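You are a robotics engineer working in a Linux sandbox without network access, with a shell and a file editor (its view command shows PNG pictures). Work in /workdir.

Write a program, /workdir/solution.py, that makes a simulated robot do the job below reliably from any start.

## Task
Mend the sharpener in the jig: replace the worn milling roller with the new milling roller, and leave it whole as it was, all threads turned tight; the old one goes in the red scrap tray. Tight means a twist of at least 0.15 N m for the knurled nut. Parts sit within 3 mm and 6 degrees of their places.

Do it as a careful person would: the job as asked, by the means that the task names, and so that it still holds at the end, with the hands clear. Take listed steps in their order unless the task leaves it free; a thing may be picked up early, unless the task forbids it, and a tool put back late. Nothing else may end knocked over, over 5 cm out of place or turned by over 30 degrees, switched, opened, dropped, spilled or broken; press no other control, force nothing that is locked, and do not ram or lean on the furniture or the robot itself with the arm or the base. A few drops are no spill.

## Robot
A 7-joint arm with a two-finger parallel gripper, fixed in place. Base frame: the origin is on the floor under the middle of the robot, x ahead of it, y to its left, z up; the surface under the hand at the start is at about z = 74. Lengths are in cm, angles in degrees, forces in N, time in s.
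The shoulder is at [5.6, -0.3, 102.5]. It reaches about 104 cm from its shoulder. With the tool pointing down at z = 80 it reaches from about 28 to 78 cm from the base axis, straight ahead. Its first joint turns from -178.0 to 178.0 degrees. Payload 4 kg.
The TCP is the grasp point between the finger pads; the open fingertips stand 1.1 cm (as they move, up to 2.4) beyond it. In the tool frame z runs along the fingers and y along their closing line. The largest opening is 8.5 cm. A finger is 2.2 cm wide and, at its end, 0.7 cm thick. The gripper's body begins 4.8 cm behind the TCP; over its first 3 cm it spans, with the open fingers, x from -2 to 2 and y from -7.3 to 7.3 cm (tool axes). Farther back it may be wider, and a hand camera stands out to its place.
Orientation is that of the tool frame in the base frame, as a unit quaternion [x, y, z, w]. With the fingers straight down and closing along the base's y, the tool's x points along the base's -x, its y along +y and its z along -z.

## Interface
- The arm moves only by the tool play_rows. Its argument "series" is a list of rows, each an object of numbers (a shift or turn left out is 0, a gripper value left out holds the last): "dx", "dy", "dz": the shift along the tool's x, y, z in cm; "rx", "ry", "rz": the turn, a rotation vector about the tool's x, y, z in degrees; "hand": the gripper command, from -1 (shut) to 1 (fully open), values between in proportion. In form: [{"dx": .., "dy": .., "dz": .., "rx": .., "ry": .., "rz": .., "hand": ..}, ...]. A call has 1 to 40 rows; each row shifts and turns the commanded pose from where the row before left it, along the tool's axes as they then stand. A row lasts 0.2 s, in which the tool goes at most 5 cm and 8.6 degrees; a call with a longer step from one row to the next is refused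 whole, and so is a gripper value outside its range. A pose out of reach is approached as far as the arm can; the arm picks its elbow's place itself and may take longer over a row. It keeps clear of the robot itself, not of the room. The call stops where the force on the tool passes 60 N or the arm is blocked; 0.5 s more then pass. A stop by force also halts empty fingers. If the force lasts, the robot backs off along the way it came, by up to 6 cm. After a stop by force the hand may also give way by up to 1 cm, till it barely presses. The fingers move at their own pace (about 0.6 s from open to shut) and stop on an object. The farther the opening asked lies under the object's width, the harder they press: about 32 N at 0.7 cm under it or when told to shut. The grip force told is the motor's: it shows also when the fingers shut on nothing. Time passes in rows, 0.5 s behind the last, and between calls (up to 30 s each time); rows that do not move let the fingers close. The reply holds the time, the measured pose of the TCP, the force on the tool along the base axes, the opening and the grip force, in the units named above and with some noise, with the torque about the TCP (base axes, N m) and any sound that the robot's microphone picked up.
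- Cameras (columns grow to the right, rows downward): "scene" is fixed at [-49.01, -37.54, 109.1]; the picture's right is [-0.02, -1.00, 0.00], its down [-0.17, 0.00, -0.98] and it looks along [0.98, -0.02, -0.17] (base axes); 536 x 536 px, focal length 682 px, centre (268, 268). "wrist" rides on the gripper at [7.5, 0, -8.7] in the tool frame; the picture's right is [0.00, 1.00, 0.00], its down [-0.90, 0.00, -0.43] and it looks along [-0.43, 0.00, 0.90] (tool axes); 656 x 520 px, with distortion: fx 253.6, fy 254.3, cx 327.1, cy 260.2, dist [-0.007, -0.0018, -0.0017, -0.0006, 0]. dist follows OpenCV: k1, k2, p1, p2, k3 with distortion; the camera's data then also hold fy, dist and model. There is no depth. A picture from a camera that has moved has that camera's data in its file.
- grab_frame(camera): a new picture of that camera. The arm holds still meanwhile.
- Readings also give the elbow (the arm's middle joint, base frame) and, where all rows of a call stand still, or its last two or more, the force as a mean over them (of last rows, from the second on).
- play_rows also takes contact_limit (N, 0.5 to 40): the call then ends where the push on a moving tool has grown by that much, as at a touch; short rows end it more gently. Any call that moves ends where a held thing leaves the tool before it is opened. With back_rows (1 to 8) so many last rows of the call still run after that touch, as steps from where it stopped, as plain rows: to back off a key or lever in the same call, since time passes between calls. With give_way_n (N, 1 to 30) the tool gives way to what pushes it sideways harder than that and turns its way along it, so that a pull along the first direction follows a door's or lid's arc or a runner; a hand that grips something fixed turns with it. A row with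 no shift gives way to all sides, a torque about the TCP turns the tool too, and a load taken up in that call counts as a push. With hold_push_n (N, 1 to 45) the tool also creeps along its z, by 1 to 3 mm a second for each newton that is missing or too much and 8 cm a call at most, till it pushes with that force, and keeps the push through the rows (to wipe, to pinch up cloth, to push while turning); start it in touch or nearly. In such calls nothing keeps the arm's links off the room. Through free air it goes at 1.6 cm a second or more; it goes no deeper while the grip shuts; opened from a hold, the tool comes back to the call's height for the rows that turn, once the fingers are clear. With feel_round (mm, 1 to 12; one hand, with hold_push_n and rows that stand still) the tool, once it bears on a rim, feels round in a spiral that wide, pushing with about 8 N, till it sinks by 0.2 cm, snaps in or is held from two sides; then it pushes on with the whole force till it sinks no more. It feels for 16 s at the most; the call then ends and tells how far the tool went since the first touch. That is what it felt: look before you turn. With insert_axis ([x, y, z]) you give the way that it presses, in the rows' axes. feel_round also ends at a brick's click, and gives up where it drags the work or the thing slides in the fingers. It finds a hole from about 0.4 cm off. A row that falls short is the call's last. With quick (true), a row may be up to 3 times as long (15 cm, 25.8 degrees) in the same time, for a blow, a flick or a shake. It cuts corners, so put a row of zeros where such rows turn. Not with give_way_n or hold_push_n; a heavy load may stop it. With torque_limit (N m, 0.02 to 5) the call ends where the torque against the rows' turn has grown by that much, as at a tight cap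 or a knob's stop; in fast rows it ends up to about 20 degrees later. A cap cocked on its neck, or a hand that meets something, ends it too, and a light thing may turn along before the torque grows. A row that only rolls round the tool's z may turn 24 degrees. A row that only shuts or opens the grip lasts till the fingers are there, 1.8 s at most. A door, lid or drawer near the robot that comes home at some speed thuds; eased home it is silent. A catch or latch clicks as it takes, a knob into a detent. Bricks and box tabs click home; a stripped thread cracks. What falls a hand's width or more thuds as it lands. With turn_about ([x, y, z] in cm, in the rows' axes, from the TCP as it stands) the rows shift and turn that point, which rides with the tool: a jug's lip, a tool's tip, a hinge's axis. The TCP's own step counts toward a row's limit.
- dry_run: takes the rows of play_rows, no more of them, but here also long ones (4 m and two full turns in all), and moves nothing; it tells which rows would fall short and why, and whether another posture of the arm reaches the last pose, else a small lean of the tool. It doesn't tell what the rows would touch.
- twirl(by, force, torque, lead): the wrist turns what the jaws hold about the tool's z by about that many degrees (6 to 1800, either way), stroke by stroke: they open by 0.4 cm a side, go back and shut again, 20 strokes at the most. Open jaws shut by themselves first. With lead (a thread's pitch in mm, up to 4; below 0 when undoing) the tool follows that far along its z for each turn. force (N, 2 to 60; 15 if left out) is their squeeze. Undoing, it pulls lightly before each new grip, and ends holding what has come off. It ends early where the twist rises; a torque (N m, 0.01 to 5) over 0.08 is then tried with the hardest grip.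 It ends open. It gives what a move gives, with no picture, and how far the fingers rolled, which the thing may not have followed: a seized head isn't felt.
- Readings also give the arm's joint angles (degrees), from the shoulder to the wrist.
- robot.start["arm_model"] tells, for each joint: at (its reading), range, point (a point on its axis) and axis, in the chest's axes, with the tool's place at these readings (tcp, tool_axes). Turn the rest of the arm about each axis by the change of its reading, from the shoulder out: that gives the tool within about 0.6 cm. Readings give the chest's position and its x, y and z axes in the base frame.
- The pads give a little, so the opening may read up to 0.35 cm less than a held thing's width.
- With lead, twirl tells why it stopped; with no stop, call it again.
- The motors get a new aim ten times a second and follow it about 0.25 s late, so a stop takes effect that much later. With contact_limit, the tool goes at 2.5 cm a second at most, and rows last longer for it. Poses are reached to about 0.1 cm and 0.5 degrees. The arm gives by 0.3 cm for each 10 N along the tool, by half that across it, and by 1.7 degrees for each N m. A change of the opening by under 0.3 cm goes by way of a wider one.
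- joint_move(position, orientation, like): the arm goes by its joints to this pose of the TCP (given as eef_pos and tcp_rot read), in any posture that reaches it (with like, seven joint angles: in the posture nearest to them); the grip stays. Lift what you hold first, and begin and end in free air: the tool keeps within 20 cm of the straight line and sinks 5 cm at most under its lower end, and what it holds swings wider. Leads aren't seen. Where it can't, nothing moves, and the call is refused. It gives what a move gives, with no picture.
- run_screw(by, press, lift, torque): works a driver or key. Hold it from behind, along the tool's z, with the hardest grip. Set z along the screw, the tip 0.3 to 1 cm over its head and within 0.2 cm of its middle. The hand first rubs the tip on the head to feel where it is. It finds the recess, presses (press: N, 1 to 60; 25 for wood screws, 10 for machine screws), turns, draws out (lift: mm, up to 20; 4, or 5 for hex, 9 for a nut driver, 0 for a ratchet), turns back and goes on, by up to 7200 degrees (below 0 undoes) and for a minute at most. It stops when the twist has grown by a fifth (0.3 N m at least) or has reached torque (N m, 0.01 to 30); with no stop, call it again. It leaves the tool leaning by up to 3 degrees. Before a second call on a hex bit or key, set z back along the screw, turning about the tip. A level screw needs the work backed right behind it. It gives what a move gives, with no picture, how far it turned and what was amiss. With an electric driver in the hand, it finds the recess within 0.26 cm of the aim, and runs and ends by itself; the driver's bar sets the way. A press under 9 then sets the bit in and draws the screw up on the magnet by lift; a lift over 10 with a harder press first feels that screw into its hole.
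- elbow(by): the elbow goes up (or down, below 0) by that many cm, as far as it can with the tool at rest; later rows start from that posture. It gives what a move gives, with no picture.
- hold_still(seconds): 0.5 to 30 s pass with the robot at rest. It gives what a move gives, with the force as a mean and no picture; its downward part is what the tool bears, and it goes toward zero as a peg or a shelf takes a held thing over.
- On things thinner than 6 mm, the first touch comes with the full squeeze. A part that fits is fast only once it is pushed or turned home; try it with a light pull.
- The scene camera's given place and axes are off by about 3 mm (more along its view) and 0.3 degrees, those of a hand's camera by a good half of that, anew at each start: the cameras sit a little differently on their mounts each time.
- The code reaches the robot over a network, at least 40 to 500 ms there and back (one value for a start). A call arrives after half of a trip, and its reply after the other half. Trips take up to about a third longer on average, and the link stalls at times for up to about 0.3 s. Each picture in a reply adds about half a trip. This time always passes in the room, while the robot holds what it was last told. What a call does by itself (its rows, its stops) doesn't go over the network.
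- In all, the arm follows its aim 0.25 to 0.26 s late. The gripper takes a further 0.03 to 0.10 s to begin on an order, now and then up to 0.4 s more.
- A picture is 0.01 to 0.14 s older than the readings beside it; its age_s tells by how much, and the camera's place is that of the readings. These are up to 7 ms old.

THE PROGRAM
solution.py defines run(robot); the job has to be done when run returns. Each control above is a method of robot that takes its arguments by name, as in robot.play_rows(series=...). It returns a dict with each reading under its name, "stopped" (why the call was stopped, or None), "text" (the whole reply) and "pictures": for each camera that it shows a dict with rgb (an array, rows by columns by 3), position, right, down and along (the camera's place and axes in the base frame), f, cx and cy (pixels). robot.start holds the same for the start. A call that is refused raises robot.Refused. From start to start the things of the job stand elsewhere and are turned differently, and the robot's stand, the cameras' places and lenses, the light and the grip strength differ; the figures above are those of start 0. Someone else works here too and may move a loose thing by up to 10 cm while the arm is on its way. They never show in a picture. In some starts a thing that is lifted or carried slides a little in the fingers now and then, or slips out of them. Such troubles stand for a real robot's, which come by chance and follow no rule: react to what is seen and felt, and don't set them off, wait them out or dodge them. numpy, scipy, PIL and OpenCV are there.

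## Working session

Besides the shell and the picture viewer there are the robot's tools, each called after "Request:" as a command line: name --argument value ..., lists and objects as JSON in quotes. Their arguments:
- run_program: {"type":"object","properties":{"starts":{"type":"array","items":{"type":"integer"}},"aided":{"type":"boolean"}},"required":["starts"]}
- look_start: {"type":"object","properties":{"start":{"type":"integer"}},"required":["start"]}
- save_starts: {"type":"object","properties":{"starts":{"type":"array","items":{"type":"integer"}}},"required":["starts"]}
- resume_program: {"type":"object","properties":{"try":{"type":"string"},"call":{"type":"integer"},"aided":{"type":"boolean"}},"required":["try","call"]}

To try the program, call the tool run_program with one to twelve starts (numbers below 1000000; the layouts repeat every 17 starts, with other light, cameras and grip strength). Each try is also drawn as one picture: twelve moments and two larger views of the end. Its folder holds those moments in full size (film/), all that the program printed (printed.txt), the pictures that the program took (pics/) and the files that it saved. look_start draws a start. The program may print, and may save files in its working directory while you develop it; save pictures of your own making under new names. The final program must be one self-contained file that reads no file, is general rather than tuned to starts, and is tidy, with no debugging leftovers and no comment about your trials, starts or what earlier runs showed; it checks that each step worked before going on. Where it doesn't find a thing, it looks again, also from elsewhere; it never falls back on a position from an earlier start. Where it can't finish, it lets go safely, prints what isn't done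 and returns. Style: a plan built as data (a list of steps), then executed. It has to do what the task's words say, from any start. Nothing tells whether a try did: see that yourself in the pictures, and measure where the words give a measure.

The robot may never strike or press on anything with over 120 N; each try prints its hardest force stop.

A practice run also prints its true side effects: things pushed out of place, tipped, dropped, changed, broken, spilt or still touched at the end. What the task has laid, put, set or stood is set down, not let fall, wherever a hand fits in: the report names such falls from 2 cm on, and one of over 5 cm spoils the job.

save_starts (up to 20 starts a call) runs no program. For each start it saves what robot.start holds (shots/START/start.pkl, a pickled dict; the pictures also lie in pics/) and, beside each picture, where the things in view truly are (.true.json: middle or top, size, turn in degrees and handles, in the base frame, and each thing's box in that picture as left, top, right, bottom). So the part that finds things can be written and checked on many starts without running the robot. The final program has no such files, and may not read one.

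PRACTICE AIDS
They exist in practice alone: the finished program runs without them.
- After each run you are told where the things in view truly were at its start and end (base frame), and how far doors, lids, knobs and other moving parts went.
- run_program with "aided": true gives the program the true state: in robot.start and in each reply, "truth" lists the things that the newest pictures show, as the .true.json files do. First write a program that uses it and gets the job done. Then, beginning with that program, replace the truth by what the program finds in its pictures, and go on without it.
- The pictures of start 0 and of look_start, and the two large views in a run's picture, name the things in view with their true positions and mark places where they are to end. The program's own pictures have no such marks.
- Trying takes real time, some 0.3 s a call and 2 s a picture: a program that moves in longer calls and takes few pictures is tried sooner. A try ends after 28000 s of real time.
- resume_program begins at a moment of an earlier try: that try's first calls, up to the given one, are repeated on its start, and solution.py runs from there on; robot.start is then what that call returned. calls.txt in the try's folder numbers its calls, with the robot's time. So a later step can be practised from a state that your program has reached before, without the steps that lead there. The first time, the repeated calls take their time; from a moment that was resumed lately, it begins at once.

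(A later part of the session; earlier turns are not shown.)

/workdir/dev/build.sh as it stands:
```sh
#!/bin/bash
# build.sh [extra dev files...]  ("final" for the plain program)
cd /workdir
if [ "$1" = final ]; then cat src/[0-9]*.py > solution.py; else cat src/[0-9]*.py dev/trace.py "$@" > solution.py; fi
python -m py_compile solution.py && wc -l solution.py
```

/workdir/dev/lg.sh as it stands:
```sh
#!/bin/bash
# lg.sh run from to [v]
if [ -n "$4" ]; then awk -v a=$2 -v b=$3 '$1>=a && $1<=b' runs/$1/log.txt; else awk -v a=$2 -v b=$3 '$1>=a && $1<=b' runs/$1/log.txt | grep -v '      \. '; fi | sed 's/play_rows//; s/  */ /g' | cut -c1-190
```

Request:
run_program --starts '[0,2,3,4,6,8,10,13,14,16]' --aided true

```text
start 0: the program ran to its end; ended at 1019 s after 478 calls; force stops 0; side effects: none; picture: runs/034_start0/film.png
truly, at the start (base frame, cm): new milling roller middle [18.8, -51.5, 78.3], turned -140.0 degrees; ring gear middle [39.6, -38.2, 85.3], turned -135.0 degrees; sharpener top middle [39.6, -38.2, 87.0], turned -135.0 degrees; knurled nut middle [42.4, -35.3, 88.3], turned -135.0 degrees; knurled nut middle [36.8, -41.0, 88.3], turned -135.0 degrees; worn milling roller middle [38.8, -37.4, 83.6], turned -135.0 degrees; red scrap tray top [29.7, -56.6, 74.4], turned -135.0 degrees; sharpener body middle [39.6, -38.2, 81.5], turned -135.0 degrees; roller holder middle [18.8, -51.5, 75.6], turned -140.0 degrees
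truly, at the end (base frame, cm): new milling roller middle [18.8, -51.5, 78.3], turned -140.0 degrees; ring gear middle [39.5, -38.1, 85.3], turned -135.0 degrees; sharpener top middle [39.5, -38.1, 87.0], turned 45.0 degrees; knurled nut middle [52.3, -14.1, 75.2], turned 26.0 degrees; knurled nut middle [57.4, -18.3, 75.2], turned 50.0 degrees; worn milling roller middle [38.8, -37.4, 83.6], turned -135.0 degrees; red scrap tray top [29.7, -56.6, 74.4], turned -135.0 degrees; sharpener body middle [39.6, -38.1, 81.5], turned -135.0 degrees; scrap tray middle [29.7, -56.6, 75.4], turned -135.0 degrees; roller holder middle [18.8, -51.5, 75.6], turned -140.0 degrees; leaflet middle [63.2, -68.1, 87.3], turned -141.0 degrees
DROP at [-7.  0. 15.] -> [-20.  -0.   1.] 180
take off the top: dropped
take off the top: the part slipped out of the fingers
put on the ring gear: the ring gear is no longer where it was
The sharpener is mended.

start 2: the program ran to its end; ended at 762 s after 331 calls; force stops 0; side effects: none; picture: runs/034_start2/film.png
truly, at the start (base frame, cm): new milling roller middle [24.7, -48.4, 78.3], turned -110.0 degrees; ring gear middle [43.1, -48.8, 85.3], turned -135.0 degrees; sharpener top middle [43.1, -48.8, 87.0], turned -135.0 degrees; knurled nut middle [46.0, -46.0, 88.3], turned -135.0 degrees; knurled nut middle [40.3, -51.6, 88.3], turned -135.0 degrees; worn milling roller middle [42.4, -48.0, 83.6], turned -135.0 degrees; red scrap tray top [33.2, -67.2, 74.4], turned -135.0 degrees; roller holder middle [24.7, -48.4, 75.6], turned -110.0 degrees
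truly, at the end (base frame, cm): new milling roller middle [24.7, -48.4, 78.3], turned -110.0 degrees; ring gear middle [43.2, -48.9, 85.3], turned -135.0 degrees; sharpener top middle [43.2, -48.9, 87.0], turned -134.0 degrees; knurled nut middle [55.8, -24.7, 75.2], turned 23.0 degrees; knurled nut middle [60.0, -28.8, 75.2], turned 33.0 degrees; worn milling roller middle [42.4, -48.1, 83.6], turned -135.0 degrees; red scrap tray top [33.2, -67.2, 74.4], turned -135.0 degrees; sharpener body middle [43.2, -48.8, 81.5], turned -135.0 degrees; roller holder middle [24.7, -48.4, 75.6], turned -110.0 degrees; scrap tray middle [33.2, -67.2, 75.4], turned -135.0 degrees; leaflet middle [64.4, -74.0, 87.3], turned -132.0 degrees
DROP at [-3. -0. 15.] -> [-2.  1. 14.] 14
take off the top: dropped
The sharpener is mended.

start 3: the program ran to its end; ended at 793 s after 331 calls; force stops 0; side effects: none; picture: runs/034_start3/film.png
truly, at the start (base frame, cm): new milling roller middle [11.3, -47.1, 78.3], turned -135.0 degrees; ring gear middle [32.5, -45.2, 85.3], turned -135.0 degrees; sharpener top middle [32.5, -45.2, 87.0], turned -135.0 degrees; knurled nut middle [35.4, -42.4, 88.3], turned -135.0 degrees; knurled nut middle [29.7, -48.1, 88.3], turned -135.0 degrees; worn milling roller middle [31.8, -44.5, 83.6], turned -135.0 degrees; red scrap tray top [22.6, -63.6, 74.4], turned -135.0 degrees; sharpener body middle [32.5, -45.2, 81.5], turned -135.0 degrees; roller holder middle [11.3, -47.1, 75.6], turned -135.0 degrees
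truly, at the end (base frame, cm): new milling roller middle [11.3, -47.1, 78.3], turned -135.0 degrees; ring gear middle [32.5, -45.3, 85.3], turned -135.0 degrees; sharpener top middle [32.5, -45.3, 87.0], turned -135.0 degrees; knurled nut middle [45.1, -21.1, 75.2], turned 32.0 degrees; knurled nut middle [49.4, -25.3, 75.2], turned 32.0 degrees; worn milling roller middle [31.7, -44.5, 83.6], turned -135.0 degrees; red scrap tray top [22.6, -63.6, 74.4], turned -135.0 degrees; sharpener body middle [32.5, -45.3, 81.5], turned -135.0 degrees; roller holder middle [11.3, -47.1, 75.6], turned -135.0 degrees; scrap tray middle [22.6, -63.6, 75.4], turned -135.0 degrees; leaflet middle [56.1, -52.0, 87.3], turned -135.0 degrees
DROP at [-3. -0. 15.] -> [-3.  0. 14.] 15
take off the top: dropped
The sharpener is mended.

start 4: the program ran to its end; ended at 985 s after 409 calls; force stops 0; side effects: none; picture: runs/034_start4/film.png
truly, at the start (base frame, cm): new milling roller middle [22.7, -56.8, 78.3], turned -100.0 degrees; ring gear middle [39.6, -52.3, 85.3], turned -135.0 degrees; sharpener top middle [39.6, -52.3, 87.0], turned -135.0 degrees; knurled nut middle [42.4, -49.5, 88.3], turned -135.0 degrees; knurled nut middle [36.8, -55.1, 88.3], turned -135.0 degrees; worn milling roller middle [38.8, -51.5, 83.6], turned -135.0 degrees; red scrap tray top [29.7, -70.7, 74.4], turned -135.0 degrees
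truly, at the end (base frame, cm): new milling roller middle [22.7, -56.8, 78.3], turned -100.0 degrees; ring gear middle [39.6, -52.4, 85.3], turned -134.0 degrees; sharpener top middle [55.1, -27.6, 75.3], turned 112.0 degrees; knurled nut middle [57.8, -24.2, 75.1], turned -18.0 degrees; knurled nut middle [61.4, -29.7, 75.2], turned -159.0 degrees; worn milling roller middle [38.8, -51.6, 83.6], turned -135.0 degrees; red scrap tray top [29.7, -70.7, 74.4], turned -135.0 degrees; leaflet middle [61.5, -57.4, 87.3], turned -131.0 degrees; sharpener body middle [39.6, -52.4, 81.5], turned -134.0 degrees; pointed pencil middle [93.8, -24.8, 77.5], turned 135.0 degrees; pointed pencil middle [96.4, -22.8, 77.4], turned -45.0 degrees
DROP at [-6. -0. 15.] -> [-21.  -1.   1.] 180
take off the top: dropped
take off the top: the part slipped out of the fingers
take off the top: the fingers don't get round the top
take off the top: the fingers don't get round the top
take off the top: the fingers don't get round the top
take off the top: the fingers don't get round the top
take off the top: the fingers don't get round the top
take off the top: the fingers don't get round the top
take off the top: the fingers don't get round the top
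take off the top: the fingers don't get round the top
Not done: take off the top; take off the ring gear; put on the ring gear; put on the top

start 6: the program ran to its end; ended at 775 s after 343 calls; force stops 0; side effects: none; picture: runs/034_start6/film.png
truly, at the start (base frame, cm): new milling roller middle [32.2, -56.9, 78.3], turned -170.0 degrees; ring gear middle [50.2, -48.8, 85.3], turned -135.0 degrees; sharpener top middle [50.2, -48.8, 87.0], turned -135.0 degrees; knurled nut middle [53.0, -46.0, 88.3], turned -135.0 degrees; knurled nut middle [47.4, -51.6, 88.3], turned -135.0 degrees; worn milling roller middle [49.4, -48.0, 83.6], turned -135.0 degrees; red scrap tray top [40.3, -67.2, 74.4], turned -135.0 degrees
truly, at the end (base frame, cm): new milling roller middle [32.2, -56.9, 78.3], turned -170.0 degrees; ring gear middle [50.3, -48.8, 85.3], turned -135.0 degrees; sharpener top middle [50.2, -48.7, 87.0], turned -135.0 degrees; knurled nut middle [62.8, -24.6, 75.2], turned 27.0 degrees; knurled nut middle [67.0, -28.8, 75.2], turned 28.0 degrees; worn milling roller middle [49.4, -48.0, 83.6], turned -135.0 degrees; red scrap tray top [40.3, -67.2, 74.4], turned -135.0 degrees; sharpener body middle [50.2, -48.8, 81.5], turned -135.0 degrees; roller holder middle [32.2, -56.9, 75.6], turned -170.0 degrees; scrap tray middle [40.3, -67.2, 75.4], turned -135.0 degrees; leaflet middle [70.1, -77.1, 87.3], turned -141.0 degrees
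DROP at [-2.  0. 16.] -> [-1.  1. 15.] 20
take off the top: dropped
The sharpener is mended.

start 8: the program ran to its end; ended at 967 s after 254 calls; force stops 0; side effects: none; picture: runs/034_start8/film.png
truly, at the start (base frame, cm): new milling roller middle [17.6, -52.5, 78.3], turned -133.0 degrees; ring gear middle [36.1, -55.9, 85.3], turned -135.0 degrees; sharpener top middle [36.1, -55.9, 87.0], turned -135.0 degrees; knurled nut middle [38.9, -53.0, 88.3], turned -135.0 degrees; knurled nut middle [33.2, -58.7, 88.3], turned -135.0 degrees; worn milling roller middle [35.3, -55.1, 83.6], turned -135.0 degrees; red scrap tray top [26.2, -74.2, 74.4], turned -135.0 degrees; roller holder middle [17.6, -52.5, 75.6], turned -133.0 degrees
truly, at the end (base frame, cm): new milling roller middle [17.6, -52.5, 78.3], turned -133.0 degrees; knurled nut middle [48.6, -31.5, 75.2], turned 33.0 degrees; knurled nut middle [53.0, -35.9, 75.2], turned 34.0 degrees; blunt pencil middle [94.7, -23.7, 77.5], turned -45.0 degrees; pointed pencil middle [90.3, -28.3, 77.5], turned 135.0 degrees; pointed pencil middle [92.8, -26.3, 77.4], turned -45.0 degrees; pointed pencil middle [97.2, -21.7, 77.5], turned 135.0 degrees; pointed pencil middle [99.5, -19.5, 77.5], turned 135.0 degrees; blunt pencil middle [101.5, -16.9, 77.5], turned -45.0 degrees; wooden tray middle [98.3, -20.5, 75.7], turned -135.0 degrees; pointed pencil middle [104.1, -15.0, 77.4], turned -45.0 degrees; pointed pencil middle [106.2, -12.6, 77.5], turned 135.0 degrees
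DROP at [-5. -0. 16.] -> [-6.  0. 13.] 65
take off the top: dropped
take off the top: the top is nowhere to be seen
Not done: take off the top; take off the ring gear; put on the ring gear; put on the top

start 10: the program ran to its end; ended at 940 s after 380 calls; force stops 0; side effects: none; picture: runs/034_start10/film.png
truly, at the start (base frame, cm): new milling roller middle [29.0, -43.1, 78.3], turned -112.0 degrees; ring gear middle [43.1, -48.8, 85.3], turned -135.0 degrees; sharpener top middle [43.1, -48.8, 87.0], turned -135.0 degrees; knurled nut middle [46.0, -46.0, 88.3], turned -135.0 degrees; knurled nut middle [40.3, -51.6, 88.3], turned -135.0 degrees; worn milling roller middle [42.4, -48.0, 83.6], turned -135.0 degrees; red scrap tray top [33.2, -67.2, 74.4], turned -135.0 degrees; sharpener body middle [43.1, -48.8, 81.5], turned -135.0 degrees; roller holder middle [29.0, -43.1, 75.6], turned -112.0 degrees
truly, at the end (base frame, cm): new milling roller middle [29.0, -43.1, 78.3], turned -112.0 degrees; ring gear middle [43.1, -48.7, 85.3], turned -135.0 degrees; sharpener top middle [43.2, -48.8, 87.0], turned -135.0 degrees; knurled nut middle [55.7, -24.7, 75.2], turned 19.0 degrees; knurled nut middle [60.0, -28.9, 75.2], turned 32.0 degrees; worn milling roller middle [42.4, -48.0, 83.6], turned -136.0 degrees; sharpener body middle [43.2, -48.7, 81.5], turned -135.0 degrees; roller holder middle [29.0, -43.1, 75.6], turned -112.0 degrees; scrap tray middle [33.2, -67.2, 75.4], turned -135.0 degrees; leaflet middle [59.4, -75.3, 87.3], turned -133.0 degrees
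DROP at [-6. -0. 15.] -> [-26.  10.   1.] 0
take off the top: dropped
take off the ring gear: the part slipped out of the fingers
put on the top: the part slipped out of the fingers
The sharpener is mended.

start 13: the program ran to its end; ended at 813 s after 355 calls; force stops 0; side effects: none; picture: runs/034_start13/film.png
truly, at the start (base frame, cm): new milling roller middle [31.8, -53.4, 78.3], turned -125.0 degrees; ring gear middle [46.7, -52.3, 85.3], turned -135.0 degrees; sharpener top middle [46.7, -52.3, 87.0], turned -135.0 degrees; knurled nut middle [49.5, -49.5, 88.3], turned -135.0 degrees; knurled nut middle [43.8, -55.2, 88.3], turned -135.0 degrees; worn milling roller middle [45.9, -51.5, 83.6], turned -135.0 degrees; red scrap tray top [36.8, -70.7, 74.4], turned -135.0 degrees; sharpener body middle [46.7, -52.3, 81.5], turned -135.0 degrees
truly, at the end (base frame, cm): new milling roller middle [31.8, -53.4, 78.3], turned -125.0 degrees; ring gear middle [46.6, -52.4, 85.3], turned -135.0 degrees; sharpener top middle [46.6, -52.3, 87.0], turned -135.0 degrees; knurled nut middle [59.3, -28.2, 75.2], turned 21.0 degrees; knurled nut middle [63.6, -32.4, 75.2], turned 32.0 degrees; worn milling roller middle [45.8, -51.6, 83.6], turned -135.0 degrees; red scrap tray top [36.8, -70.7, 74.4], turned -135.0 degrees; sharpener body middle [46.6, -52.3, 81.5], turned -135.0 degrees; roller holder middle [31.8, -53.4, 75.6], turned -125.0 degrees; scrap tray middle [36.8, -70.7, 75.4], turned -135.0 degrees; leaflet middle [66.8, -74.9, 87.3], turned -134.0 degrees
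DROP at [-1.  0. 15.] -> [-1.  0. 15.] 0
take off the top: dropped
put on the top: the top is no longer where it was
The sharpener is mended.

start 14: the program ran to its end; ended at 886 s after 378 calls; force stops 0; side effects: none; picture: runs/034_start14/film.png
truly, at the start (base frame, cm): new milling roller middle [34.8, -36.4, 78.3], turned -160.0 degrees; ring gear middle [50.2, -41.7, 85.3], turned -135.0 degrees; sharpener top middle [50.2, -41.7, 87.0], turned -135.0 degrees; knurled nut middle [53.0, -38.9, 88.3], turned -135.0 degrees; knurled nut middle [47.4, -44.5, 88.3], turned -135.0 degrees; worn milling roller middle [49.4, -40.9, 83.6], turned -135.0 degrees; red scrap tray top [40.3, -60.1, 74.4], turned -135.0 degrees; roller holder middle [34.8, -36.4, 75.6], turned -160.0 degrees; sharpener body middle [50.2, -41.7, 81.5], turned -135.0 degrees
truly, at the end (base frame, cm): new milling roller middle [34.8, -36.4, 78.3], turned -160.0 degrees; ring gear middle [50.2, -41.6, 85.3], turned -135.0 degrees; sharpener top middle [50.1, -41.7, 87.0], turned -135.0 degrees; knurled nut middle [62.9, -17.6, 75.2], turned 19.0 degrees; knurled nut middle [67.1, -21.8, 75.2], turned 34.0 degrees; worn milling roller middle [49.4, -40.9, 83.6], turned -135.0 degrees; red scrap tray top [40.3, -60.1, 74.4], turned -135.0 degrees; sharpener body middle [50.2, -41.7, 81.5], turned -135.0 degrees; roller holder middle [34.8, -36.4, 75.6], turned -160.0 degrees; scrap tray middle [40.3, -60.1, 75.4], turned -135.0 degrees; leaflet middle [79.3, -58.3, 87.3], turned -143.0 degrees
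DROP at [-4.  0. 15.] -> [-4.  0. 13.] 11
take off the top: dropped
put on the ring gear: the ring gear is no longer where it was
The sharpener is mended.

start 16: the program ran to its end; ended at 764 s after 340 calls; force stops 0; side effects: none; picture: runs/034_start16/film.png
truly, at the start (base frame, cm): new milling roller middle [23.5, -54.7, 78.3], turned -129.0 degrees; ring gear middle [43.1, -55.9, 85.3], turned -135.0 degrees; sharpener top middle [43.1, -55.9, 87.0], turned -135.0 degrees; knurled nut middle [46.0, -53.0, 88.3], turned -135.0 degrees; knurled nut middle [40.3, -58.7, 88.3], turned -135.0 degrees; worn milling roller middle [42.4, -55.1, 83.6], turned -135.0 degrees; red scrap tray top [33.2, -74.2, 74.4], turned -135.0 degrees
truly, at the end (base frame, cm): new milling roller middle [23.5, -54.7, 78.3], turned -129.0 degrees; ring gear middle [43.1, -55.8, 85.3], turned -136.0 degrees; sharpener top middle [43.1, -55.9, 87.0], turned -135.0 degrees; knurled nut middle [55.7, -31.6, 75.2], turned 28.0 degrees; knurled nut middle [60.0, -35.9, 75.2], turned 32.0 degrees; worn milling roller middle [42.3, -55.1, 83.6], turned -135.0 degrees; red scrap tray top [33.2, -74.2, 74.4], turned -135.0 degrees; sharpener body middle [43.1, -55.8, 81.5], turned -135.0 degrees; roller holder middle [23.5, -54.7, 75.6], turned -129.0 degrees; scrap tray middle [33.2, -74.2, 75.4], turned -135.0 degrees; leaflet middle [51.7, -79.0, 87.3], turned -135.0 degrees
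DROP at [-3. -0. 15.] -> [-2.  0. 14.] 14
take off the top: dropped
The sharpener is mended.
```

```bash
cd /workdir; dev/build.sh final; rm -rf /tmp/src_034; cp -r src /tmp/src_034; grep -n "DROP\|dropped" runs/034_start4/log.txt | head -3; dev/lg.sh 034_start4 185 330 | cut -c1-175 | head -70; echo; dev/lg.sh 034_start8 180 230 | cut -c1-175 | head -24
```

```text
1640 solution.py
206: 200  499.9   !! put Trouble('dropped')
 195 494.1 push False short by [0.02 0.01 0. ]
 195 494.1 PUT top [ 43.91 -33.94 73.99] t0.0 y-135.1
 200 499.9 !! put Trouble('dropped')
 208 514.0 rate top 2 views 1 guesses []
 208 514.0 rate top 2 views 30 guesses []
 208 514.0 recognise top 0.00 cpu 41.8
 208 514.0 SEARCH top [ 43.78 -48.13 90.73]
 210 547.0 rate top 1 views 60 guesses [0.74 0.74 0.74 0.61] [ 53.61 -36.43 76.59] t180.0 y177.7 tone [0.03 0.02 1.35] ERR [ 0.01 0.07 -0.01] true tilt 180 dyaw -0.3
 214 585.0 rate top 2 views 1 guesses [0.86] [ 53.61 -36.46 76.59] t180.0 y177.4 tone [0.04 0.03 1.27] ERR [ 0.01 0.04 -0.01] true tilt 180 dyaw -0.6
 214 585.0 recognise top 0.86 [ 53.61 -36.46 76.59] t180.0 y177.4 ERR [ 0.01 0.04 -0.01] true tilt 180 dyaw -0.6 cpu 0.3
 218 591.0 rate top 2 views 1 guesses [0.87] [ 53.63 -36.48 76.59] t180.0 y177.5 tone [0.04 0.03 1.27] ERR [ 0.03 0.02 -0.01] true tilt 180 dyaw -0.5
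 218 591.0 recognise top 0.87 [ 53.63 -36.48 76.59] t180.0 y177.5 ERR [ 0.03 0.02 -0.01] true tilt 180 dyaw -0.5 cpu 0.3
 218 591.0 plan top t180 8 goals t0 None cpu 0.5
 219 591.0 plan top t90 1 goals t0 [ 44.55 -33.22 79.91] lean 45 twist 66 cpu 0.1
 220 591.0 plan top t90 1 goals t0 [ 44.55 -33.22 79.91] lean 45 twist 66 cpu 0.1
 221 591.0 plan top t90 1 goals t0 [ 43.26 -34.66 79.91] lean 45 twist -66 cpu 0.2
 222 591.0 plan top t90 1 goals t0 [ 43.26 -34.66 79.91] lean 45 twist -66 cpu 0.3
 223 591.0 plan top t180 4 goals t90 [ 52.91 -36.45 76.59] lean 30 twist -134 cpu 0.1
 223 591.0 PICK top
 228 607.6 rate top 3 views 1 guesses [0.83] [ 53.64 -36.47 76.59] t180.0 y177.5 tone [0.04 0.03 1.24] ERR [ 0.04 0.03 -0.01] true tilt 180 dyaw -0.5
 234 617.5 push False short by [-0.03 0.01 -0. ]
 234 617.5 PUT top [ 43.04 -34.91 78.89] t90.0 y48.2
 235 625.5 !! put Trouble('the part slipped out of the fingers')
 244 642.3 rate top 2 views 1 guesses []
 244 642.3 rate top 2 views 20 guesses [0.32 0.31 0.3 0.28] [ 52.15 -29.43 79.48] t99.1 y99.9 tone [0.02 0.02 0.86] ERR [-4.14 -2.31 3.98] true tilt 178 dyaw -12.1
 244 642.3 recognise top 0.32 [ 52.15 -29.43 79.48] t99.1 y99.9 ERR [-4.14 -2.31 3.98] true tilt 178 dyaw -12.1 cpu 11.8
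 244 642.3 SEARCH top [ 45.48 -34.28 82.47]
 246 657.0 rate top 1 views 60 guesses [0.73 0.73 0.53 0.5 ] [ 55.11 -27.63 76.59] t180.0 y111.6 tone [0.03 0.02 1.37] ERR [ 0.01 -0.03 -0.01] true tilt 178 dyaw -0.4
 250 694.8 rate top 2 views 1 guesses [0.85] [ 55.1 -27.61 76.59] t180.0 y112.2 tone [0.04 0.03 1.3 ] ERR [ 0. -0.01 -0.01] true tilt 178 dyaw 0.2
 250 694.8 recognise top 0.85 [ 55.1 -27.61 76.59] t180.0 y112.2 ERR [ 0. -0.01 -0.01] true tilt 178 dyaw 0.2 cpu 0.3
 253 699.9 rate top 2 views 1 guesses [0.85] [ 55.11 -27.61 76.59] t180.0 y-67.8 tone [0.04 0.03 1.3 ] ERR [ 0.01 -0.01 -0.01] true tilt 178 dyaw 0.2
 253 699.9 recognise top 0.85 [ 55.11 -27.61 76.59] t180.0 y-67.8 ERR [ 0.01 -0.01 -0.01] true tilt 178 dyaw 0.2 cpu 0.3
 253 699.9 plan top t180 8 goals t0 None cpu 0.2
 254 699.9 plan top t90 1 goals t0 [ 44.55 -33.22 79.91] lean 45 twist 66 cpu 0.1
 255 699.9 plan top t90 1 goals t0 [ 44.55 -33.22 79.91] lean 45 twist 66 cpu 0.1
 256 699.9 plan top t90 1 goals t0 [ 43.26 -34.66 79.91] lean 45 twist -66 cpu 0.2
 257 699.9 plan top t90 1 goals t0 [ 43.26 -34.66 79.91] lean 45 twist -66 cpu 0.2
 258 699.9 plan top t180 4 goals t90 [ 55.97 -29.72 76.59] lean 30 twist 131 cpu 0.1
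 258 699.9 PICK top
 263 719.5 rate top 3 views 1 guesses [0.7] [ 55.11 -27.62 76.59] t180.0 y-67.8 tone [0.04 0.03 1.27] ERR [ 0.01 -0.02 -0.01] true tilt 178 dyaw 0.2
 264 722.0 !! pick Trouble("the fingers don't get round the top")
 273 736.0 rate top 2 views 1 guesses [0.85] [ 55.08 -27.59 76.59] t180.0 y-67.8 tone [0.04 0.03 1.3 ] ERR [-0.02 0.01 -0.01] true tilt 178 dyaw 0.2
 273 736.0 recognise top 0.85 [ 55.08 -27.59 76.59] t180.0 y-67.8 ERR [-0.02 0.01 -0.01] true tilt 178 dyaw 0.2 cpu 0.3
 273 736.0 plan top t180 8 goals t0 None cpu 0.3
 274 736.0 plan top t90 1 goals t0 [ 44.55 -33.22 79.91] lean 45 twist 66 cpu 0.1
 275 736.0 plan top t90 1 goals t0 [ 44.55 -33.22 79.91] lean 45 twist 66 cpu 0.1
 276 736.0 plan top t90 1 goals t0 [ 43.26 -34.66 79.91] lean 45 twist -66 cpu 0.2
 277 736.0 plan top t90 1 goals t0 [ 43.26 -34.66 79.91] lean 45 twist -66 cpu 0.2
 278 736.0 plan top t180 4 goals t90 [ 55.94 -29.7 76.59] lean 30 twist 131 cpu 0.0
 278 736.0 PICK top
 283 755.7 rate top 3 views 1 guesses [0.71] [ 55.09 -27.6 76.59] t180.0 y-67.9 tone [0.04 0.03 1.27] ERR [-0.01 -0. -0.01] true tilt 178 dyaw 0.1
 284 758.3 !! pick Trouble("the fingers don't get round the top")
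 293 772.5 rate top 2 views 1 guesses [0.86] [ 55.06 -27.6 76.59] t180.0 y-68.0 tone [0.04 0.03 1.3 ] ERR [-0.04 -0. -0.01] true tilt 178 dyaw 0.0
 293 772.5 recognise top 0.86 [ 55.06 -27.6 76.59] t180.0 y-68.0 ERR [-0.04 -0. -0.01] true tilt 178 dyaw 0.0 cpu 0.2
 293 772.5 plan top t180 8 goals t0 None cpu 0.2
 294 772.5 plan top t90 1 goals t0 [ 44.55 -33.22 79.91] lean 45 twist 66 cpu 0.1
 295 772.5 plan top t90 1 goals t0 [ 44.55 -33.22 79.91] lean 45 twist 66 cpu 0.1
 296 772.5 plan top t90 1 goals t0 [ 43.26 -34.66 79.91] lean 45 twist -66 cpu 0.2
 297 772.5 plan top t90 1 goals t0 [ 43.26 -34.66 79.91] lean 45 twist -66 cpu 0.2
 298 772.5 plan top t180 4 goals t90 [ 55.92 -29.72 76.59] lean 30 twist 131 cpu 0.0
 298 772.5 PICK top
 304 793.0 rate top 3 views 1 guesses [0.7] [ 55.07 -27.6 76.59] t180.0 y-67.9 tone [0.04 0.03 1.27] ERR [-0.03 0. -0.01] true tilt 178 dyaw 0.1
 305 795.7 !! pick Trouble("the fingers don't get round the top")
 314 810.2 rate top 2 views 1 guesses [0.86] [ 55.1 -27.62 76.59] t180.0 y-67.9 tone [0.04 0.03 1.3 ] ERR [ 0. -0.02 -0.01] true tilt 178 dyaw 0.1
 314 810.2 recognise top 0.86 [ 55.1 -27.62 76.59] t180.0 y-67.9 ERR [ 0. -0.02 -0.01] true tilt 178 dyaw 0.1 cpu 0.2
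 314 810.2 plan top t180 8 goals t0 None cpu 0.3
 315 810.2 plan top t90 1 goals t0 [ 44.55 -33.22 79.91] lean 45 twist 66 cpu 0.1
 316 810.2 plan top t90 1 goals t0 [ 44.55 -33.22 79.91] lean 45 twist 66 cpu 0.1
 317 810.2 plan top t90 1 goals t0 [ 43.26 -34.66 79.91] lean 45 twist -66 cpu 0.2
 318 810.2 plan top t90 1 goals t0 [ 43.26 -34.66 79.91] lean 45 twist -66 cpu 0.2

 184 447.9 !! put Trouble('dropped')
 192 461.8 rate top 2 views 1 guesses []
 192 461.8 rate top 2 views 30 guesses [0.44 0.41] [ 40.2 -56.66 76.93] t84.9 y45.3 tone [0.18 0.09 0.67] ERR [ 0.92 -5.57 -9.86] true tilt 65 dyaw 12.3
 192 461.8 recognise top 0.44 [ 40.2 -56.66 76.93] t84.9 y45.3 ERR [ 0.92 -5.57 -9.86] true tilt 65 dyaw 12.3 cpu 43.2
 192 461.8 SEARCH top [ 39.48 -52.23 90.87]
 194 494.8 rate top 1 views 60 guesses [0.39 0.34 0.25 0.23] [ 66.21 -28.28 78.27] t90.0 y39.2 tone [0.03 0.03 1.08] ERR [26.83 22.71 -8.63] true tilt 65 dyaw 6.2
 198 532.3 rate top 2 views 1 guesses []
 198 532.3 rate top 2 views 30 guesses [0.37] [ 32.78 -54.44 79.14] t86.8 y35.0 tone [0.27 0.13 0.75] ERR [-8.22 -1.42 -7.68] true tilt 65 dyaw 2.0
 198 532.3 recognise top 0.37 [ 32.78 -54.44 79.14] t86.8 y35.0 ERR [-8.22 -1.42 -7.68] true tilt 65 dyaw 2.0 cpu 37.3
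 202 568.0 rate top 2 views 1 guesses []
 202 568.0 rate top 2 views 30 guesses []
 202 568.0 recognise top 0.00 cpu 37.8
 206 603.6 rate top 2 views 0 guesses []
 206 603.6 rate top 2 views 30 guesses []
 206 603.6 recognise top 0.00 cpu 36.6
 210 640.0 rate top 2 views 0 guesses []
 210 640.0 rate top 2 views 30 guesses [0.21 0.18 0.11] [ 16.3 -51.99 75.41] t15.1 y145.2 tone [0.27 0.14 0.94] ERR [-24.03 0.33 -10.24] true tilt 65 dyaw -67.8
 210 640.0 recognise top 0.21 [ 16.3 -51.99 75.41] t15.1 y145.2 ERR [-24.03 0.33 -10.24] true tilt 65 dyaw -67.8 cpu 26.5
 214 673.0 rate top 2 views 0 guesses []
 214 673.0 rate top 2 views 30 guesses []
 214 673.0 recognise top 0.00 cpu 17.0
 216 693.9 rate top 1 views 60 guesses [0.76 0.68 0.61 0.56] [ 16.75 -67.9 79.03] t90.0 y64.1 tone [0.05 0.03 0.74] ERR [-24.62 -15.33 -7.87] true tilt 65 dyaw 31.1
 220 731.9 rate top 2 views 1 guesses [0.] [ 16.75 -67.9 79.03] t90.0 y64.1 tone [0.05 0.03 1.03] ERR [-24.62 -15.33 -7.87] true tilt 65 dyaw 31.1
 220 731.9 rate top 2 views 20 guesses [0.32 0.25 0.24 0.24] [ 21.19 -71.94 79.03] t100.3 y36.2 tone [0.07 0.03 0.8 ] ERR [-19.89 -19.01 -8.11] true tilt 65 dyaw 3.2
```

View /workdir/runs/034_start4/film.png

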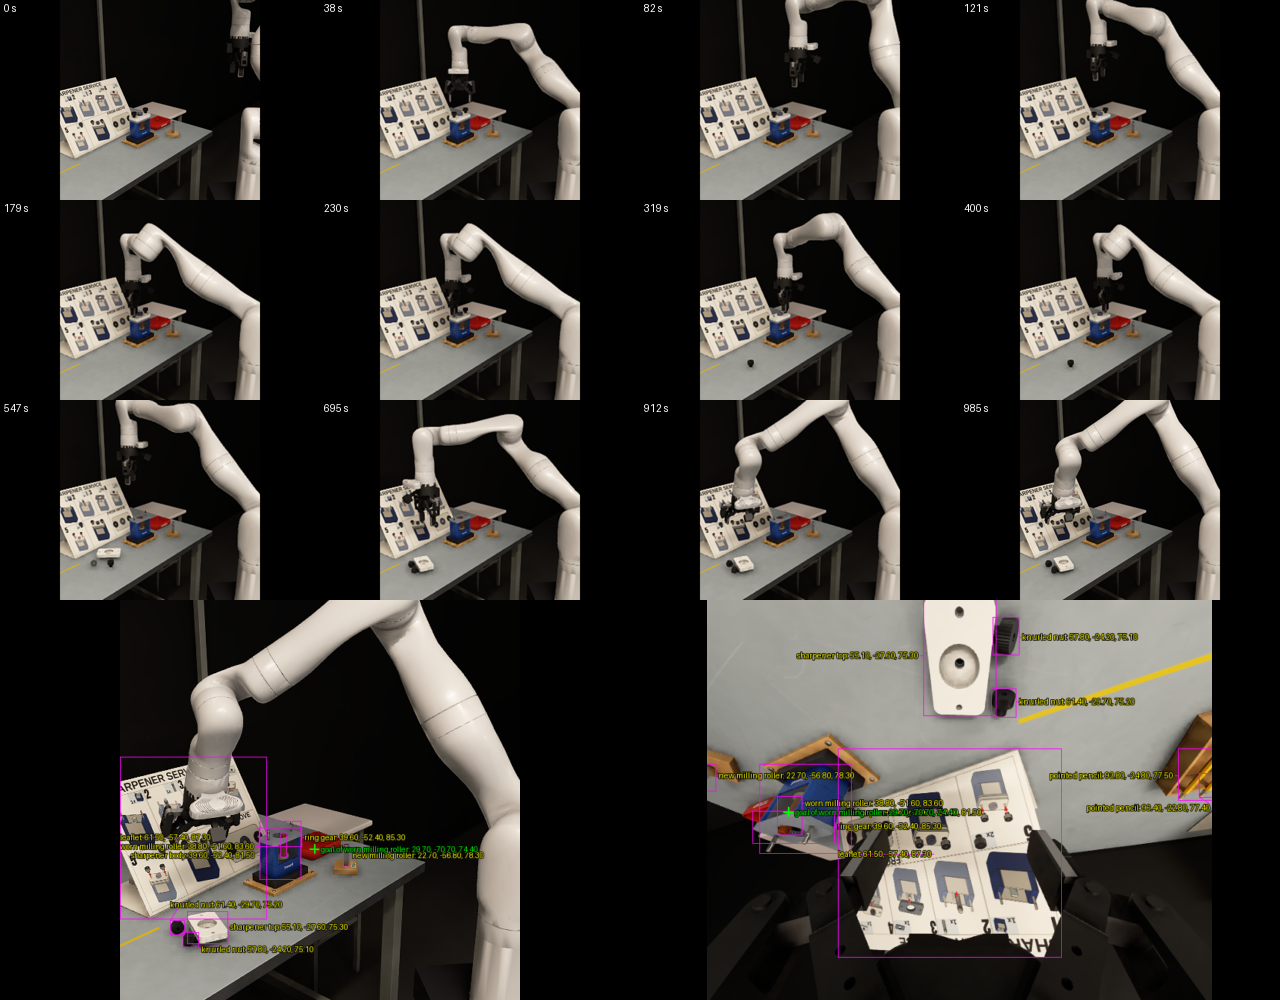

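```bash
cd /workdir; ls; ls src dev; wc -l solution.py src/*; cat dev/build.sh
```

```text
__pycache__
dev
pics
runs
shots
solution.py
src
start0
dev:
build.sh
core.py
d1.py
d2.py
dims.py
e1.py
e2.py
lg.sh
lib0.py
mont.py
pp.sh
replay.py
resume.py
stress.py
stress2.py
sub.py
t1.py
t10.py
t11.py
t12.py
t13.py
t14.py
t15.py
t16.py
t17.py
t18.py
t19.py
t2.py
t20.py
t21.py
t22.py
t23.py
t24.py
t25.py
t26.py
t27.py
t28.py
t29.py
t3.py
t4.py
t5.py
t6.py
t7.py
t8.py
t9.py
trace.py

src:
00_head.py
10_geometry.py
20_things.py
30_vision.py
40_arm.py
50_bench.py
55_handling.py
60_steps.py
  1640 solution.py
    29 src/00_head.py
   195 src/10_geometry.py
   125 src/20_things.py
   261 src/30_vision.py
   198 src/40_arm.py
   249 src/50_bench.py
   302 src/55_handling.py
   281 src/60_steps.py
  3280 total
#!/bin/bash
# build.sh [extra dev files...]  ("final" for the plain program)
cd /workdir
if [ "$1" = final ]; then cat src/[0-9]*.py > solution.py; else cat src/[0-9]*.py dev/trace.py "$@" > solution.py; fi
python -m py_compile solution.py && wc -l solution.py
```

```bash
cd /workdir; cat src/60_steps.py
```

```text
# ---------------------------------------------------------------------------------------------
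# The steps
# ---------------------------------------------------------------------------------------------

STROKE, MOST_STROKES = 288, 14
NUT_OPENING, PAD_GIVE = 3.4, 0.05
SNUG, TIGHT, TIGHT_ENOUGH = 0.1, 0.3, 0.24     # N m
NUT_TILT = 20                                  # a dark, round nut shows its tilt poorly
TRAY_LEEWAY = 2.5
ATTEMPTS, SEARCHES = 10, 3


def is_at(part, goal, distance=0.35, angle=8):
    error = inverse(goal) @ likest(part.kind, part.pose, goal)
    return (np.linalg.norm(apply(error, part.shape.middle) - part.shape.middle) < distance and tilt_of(error) < angle
            and (not part.kind.period or abs(yaw_of(error)) < angle))


def on_stud(bench, nut):
    return is_at(nut, raised(bench.body.pose @ nut.home, THREAD_LENGTH / 2), THREAD_LENGTH / 2 + 0.25, NUT_TILT)


def in_tray(bench, part):
    points = apply(inverse(bench.tray.pose) @ part.pose, part.shape.skin)
    return np.all(np.abs(points[:, :2]) < TRAY_INSIDE) and points[:, 2].min() < TRAY_FLOOR + 0.5


def calibrate(bench, point, pose):
    """From views all round the sharpener, learn how the camera sits on the hand; gives the sharpener's pose or None."""
    side, group = bench.arm.side, Group([(SHARPENER, pose)], pose, LEVEL_SPREAD)
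    views = [bench.look_from(bench.vantage(point, side * twist, TRAVEL_HEIGHT + extra))
             for twist, extra in ((140, 0), (70, 6), (0, 0), (-70, 6), (-140, 0))]
    for offset in grid((0, -0.4, 0.4), (0, -0.4, 0.4), [0]):
        for view in views:
            view.camera = camera_pose(view.picture) @ shift(*offset)
        (motion,), correction = fit(views, [group], [], (12, 9, *REACHES), MOUNT_SPREAD)
        if support(views, SHARPENER, motion @ pose, []) > SHARPENER_KIND.proof:
            bench.arm.correction, bench.views = shift(*offset) @ correction, views
            return motion @ pose
    return None


def find_sharpener(bench):
    """Find the sharpener near the red tray; its frame has y pointing away from the robot."""
    for thing in bench.things.values():
        thing.pose = None
    spot = red_spot(bench.arm.robot.grab_frame(camera="scene")["pictures"]["scene"], bench.table)
    near = bench.arm.pose[:3, 3] if spot is None else spot
    for point, (guess,) in bench.leads(Thing("sharpener", SHARPENER_KIND), near):
        pose = calibrate(bench, point, guess)
        if pose is not None:
            bench.jig.pose = bench.body.pose = pose @ turn(z=0 if pose[:3, 1] @ (point - bench.arm.base) > 0 else 180)
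            return
    raise Missing("the sharpener is nowhere to be seen")


def feel_height(bench):
    """Touch the boss of the sharpener's top, and so learn how high everything stands."""
    arm, opening = bench.arm, 1.0
    boss = bench.things["top"].pose @ shift(z=BOSS_TOP + fingertip(opening))
    tool = min((boss @ turn(z=spin) @ DOWN for spin in (0, 180)), key=arm.strain)
    bench.travel(bench.above(tool))
    arm.open(opening)
    bench.travel(raised(tool, HOVER))
    if not arm.push(raised(tool, -HOVER), SLOW, TOUCH):
        raise Trouble("the fingertips didn't meet the sharpener's top")
    rise = arm.pose[2, 3] + PAD_GIVE - tool[2, 3]
    bench.table += rise
    for thing in bench.things.values():
        thing.pose = None if thing.pose is None else raised(thing.pose, rise)
    arm.move(raised(tool, 2 * HOVER), CAREFUL)
    arm.open(FULL_OPENING)


def survey(bench):
    """Find out just where the sharpener and its parts are."""
    find_sharpener(bench)
    for thing in bench.things.values():
        if thing.home is not None:
            bench.mount(thing)
    bench.examine(bench.views, MOUNT_SPREAD)
    feel_height(bench)
    for _ in range(2):
        bench.examine(bench.views, MOUNT_SPREAD)


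def find_stock(bench):
    """Find the tray, and the holder with the new roller on it."""
    for thing in (bench.tray, bench.holder):
        bench.search(thing, bench.body.middle)
    bench.things["new roller"].pose = raised(bench.holder.pose, HOLDER_SEAT)


def at_nut(bench, nut, twist):
    """The tool's pose, at a twist, round a nut that is home."""
    home = (bench.body.pose @ nut.home)[:3, 3]
    return placed(turn(z=bench.arm.bearing(home) + twist), home) @ grasp(nut)


def reach_nut(bench, nut, twist):
    """Bring the open fingers down round a nut on its stud."""
    tool = at_nut(bench, nut, twist)
    bench.travel(bench.above(tool))
    bench.arm.open(NUT_OPENING + 0.6)
    bench.arm.settle(raised(tool, 2 * HOVER), 0.15)
    if bench.arm.feel(tool, CAREFUL, BUMP):
        raise Trouble(f"the fingers don't get round the {nut.name}")


def grip_nut(bench, nut, twist):
    """Let go of a nut on its stud, turn the fingers round it to a twist, and grip it anew."""
    arm = bench.arm
    arm.open(NUT_OPENING)
    arm.roll(twist - arm.twist(arm.aim))
    arm.settle(at_nut(bench, nut, twist), 0.14)
    arm.close_on(nut.kind.grip.width)


def unscrew(bench, nut):
    """Turn a nut till it comes off at a light pull; ends holding it."""
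    arm = bench.arm
    reach_nut(bench, nut, -STROKE / 2)
    left = bench.body.pose[2, 3] + nut.home[2, 3] + THREAD_LENGTH - nut.pose[2, 3]
    for _ in range(MOST_STROKES):
        grip_nut(bench, nut, -STROKE / 2)
        arm.roll(STROKE, PITCH)
        left -= STROKE / 360 * PITCH
        level = arm.aim
        if left < 0 and not arm.push(raised(level, HOVER), SLOW, TOUCH):
            return take_hold(bench, nut, inverse(grasp(nut)) @ shift(z=THREAD_LENGTH - PITCH))
        if left < 0:
            arm.move(level, SLOW)
    raise Trouble(f"the {nut.name} doesn't come off")


def tighten(bench, nut):
    """Turn a nut on bit by bit, feeling the twist; gives the highest twist that it bore twice."""
    twists = [0.0]
    grip_nut(bench, nut, STROKE / 2)
    for _ in range(30):
        bench.arm.roll(-5, step=2.5)
        twists = sorted(twists + [bench.arm.reading["torque"][2]])
        if twists[-2] > TIGHT:
            break
    return twists[-2]


def take_off(bench, name):
    """Take a part off the sharpener and leave it standing on the table."""
    part = bench.things[name]
    for _ in range(4):
        survey_table(bench)
        bench.locate(part)
        if tilt_of(part.pose) < 3 and abs(part.pose[2, 3] - bench.table) < 0.3:
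            return
        if part.kind is NUT_KIND and on_stud(bench, part):
            unscrew(bench, part)
            put(bench, free_spots(bench, part))
        else:
            set_aside(bench, part)
    raise Trouble(f"the {name} doesn't stay on the table")


def find_roller(bench):
    """See on which side of the open body the worn roller stands: the new one belongs there."""
    worn, views = bench.things["worn roller"], bench.look_at(bench.body.middle)
    bench.examine(views)
    rated = bench.rate(worn, views, [bench.body.pose @ home for home in ROLLER_HOMES])
    if not rated or rated[0][0] < worn.kind.proof:
        raise Trouble("the worn roller doesn't show in the body")
    worn.home = min(ROLLER_HOMES, key=lambda home: apart(bench.body.pose @ home, rated[0][1]))
    bench.things["new roller"].home = worn.home
    bench.mount(worn)


def scrap(bench, name):
    """See to it that a part is in the tray."""
    part = bench.things[name]
    survey_table(bench)
    if apart(part.pose, bench.tray.pose) > 3:
        bench.locate(bench.tray)
    bench.locate(part)
    if in_tray(bench, part):
        return
    floor = raised(bench.tray.pose, TRAY_FLOOR)
    lying = [resting(part.shape, floor @ turn(z=spin) @ turn(y=90), floor[:3, 3]) for spin in range(0, 360, 30)]
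    nearer = shift(*TRAY_LEEWAY * unit((bench.arm.base - floor[:3, 3]) * [1, 1, 0])) @ floor
    fetch(bench, part, [floor, *lying])
    put(bench, [floor, nearer, *lying])
    bench.locate(part)
    if not in_tray(bench, part):
        raise Trouble(f"the {name} isn't in the tray")


def slide_on(bench, part, goal, entry):
    """Fetch a part and slide it down over the pin or studs whose tips are at a height on the body."""
    fetch(bench, part, [bench.body.pose @ goal])
    put(bench, [bench.body.pose @ goal], entry - goal[2, 3])
    bench.locate(part, sure=part.kind.proof)


def put_on(bench, name, entry):
    """See to it that a part is home in the sharpener."""
    part = bench.things[name]
    survey_table(bench)
    bench.locate(bench.body)
    bench.locate(part)
    if not is_at(part, bench.body.pose @ part.home):
        slide_on(bench, part, part.home, entry)
        if not is_at(part, bench.body.pose @ part.home):
            raise Trouble(f"the {name} isn't home")
    bench.mount(part)


def screw_on(bench, name):
    """Put a nut on its stud, run it down and turn it tight."""
    arm, nut = bench.arm, bench.things[name]
    survey_table(bench)
    bench.locate(bench.body)
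    bench.locate(nut)
    if not on_stud(bench, nut):
        slide_on(bench, nut, raised(nut.home, THREAD_LENGTH), STUD_TOP)
        if not on_stud(bench, nut):
            raise Trouble(f"the {name} isn't on its stud")
    reach_nut(bench, nut, STROKE / 2)
    for _ in range(MOST_STROKES):
        grip_nut(bench, nut, STROKE / 2)
        if arm.roll(-STROKE, PITCH, torque_limit=SNUG) and tighten(bench, nut) > TIGHT_ENOUGH:
            break
    else:
        raise Trouble(f"the {name} doesn't get tight")
    let_go(bench)
    bench.locate(nut, sure=nut.kind.proof)
    if not is_at(nut, bench.body.pose @ nut.home, angle=NUT_TILT):
        raise Trouble(f"the {name} is tight before it is home")
    bench.mount(nut)


PLAN = [
    ("survey the sharpener", survey),
    ("find the tray and the new roller", find_stock),
    ("take off the first nut", take_off, "first nut"),
    ("take off the second nut", take_off, "second nut"),
    ("take off the top", take_off, "top"),
    ("take off the ring gear", take_off, "ring gear"),
    ("find the worn roller", find_roller),
    ("put the worn roller in the tray", scrap, "worn roller"),
    ("put in the new roller", put_on, "new roller", PIN_TOP),
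    ("put on the ring gear", put_on, "ring gear", STUD_TOP),
    ("put on the top", put_on, "top", STUD_TOP),
    ("screw on the second nut", screw_on, "second nut"),
    ("screw on the first nut", screw_on, "first nut"),
    ("see that the worn roller is still in the tray", scrap, "worn roller"),
]


def perform(bench, label, action, *arguments):
    """Do a step, starting over with an empty hand where it goes wrong; tells whether it got done."""
    troubles = []
    while len(troubles) < ATTEMPTS and sum(isinstance(trouble, Missing) for trouble in troubles) < SEARCHES:
        try:
            clear_hand(bench)
            action(bench, *arguments)
            return True
        except (Trouble, ValueError, bench.arm.robot.Refused) as trouble:
            print(f"{label}: {trouble}")
            troubles.append(trouble)
    return False


def run(robot):
    bench = Bench(robot)
    left = list(PLAN)
    while left and perform(bench, *left[0]):
        left.pop(0)
    if not perform(bench, "clear the hand", clear_hand):
        with suppress(Trouble, robot.Refused):
            set_down_below(bench)
    print("Not done: " + "; ".join(step[0] for step in left) if left else "The sharpener is mended.")
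```

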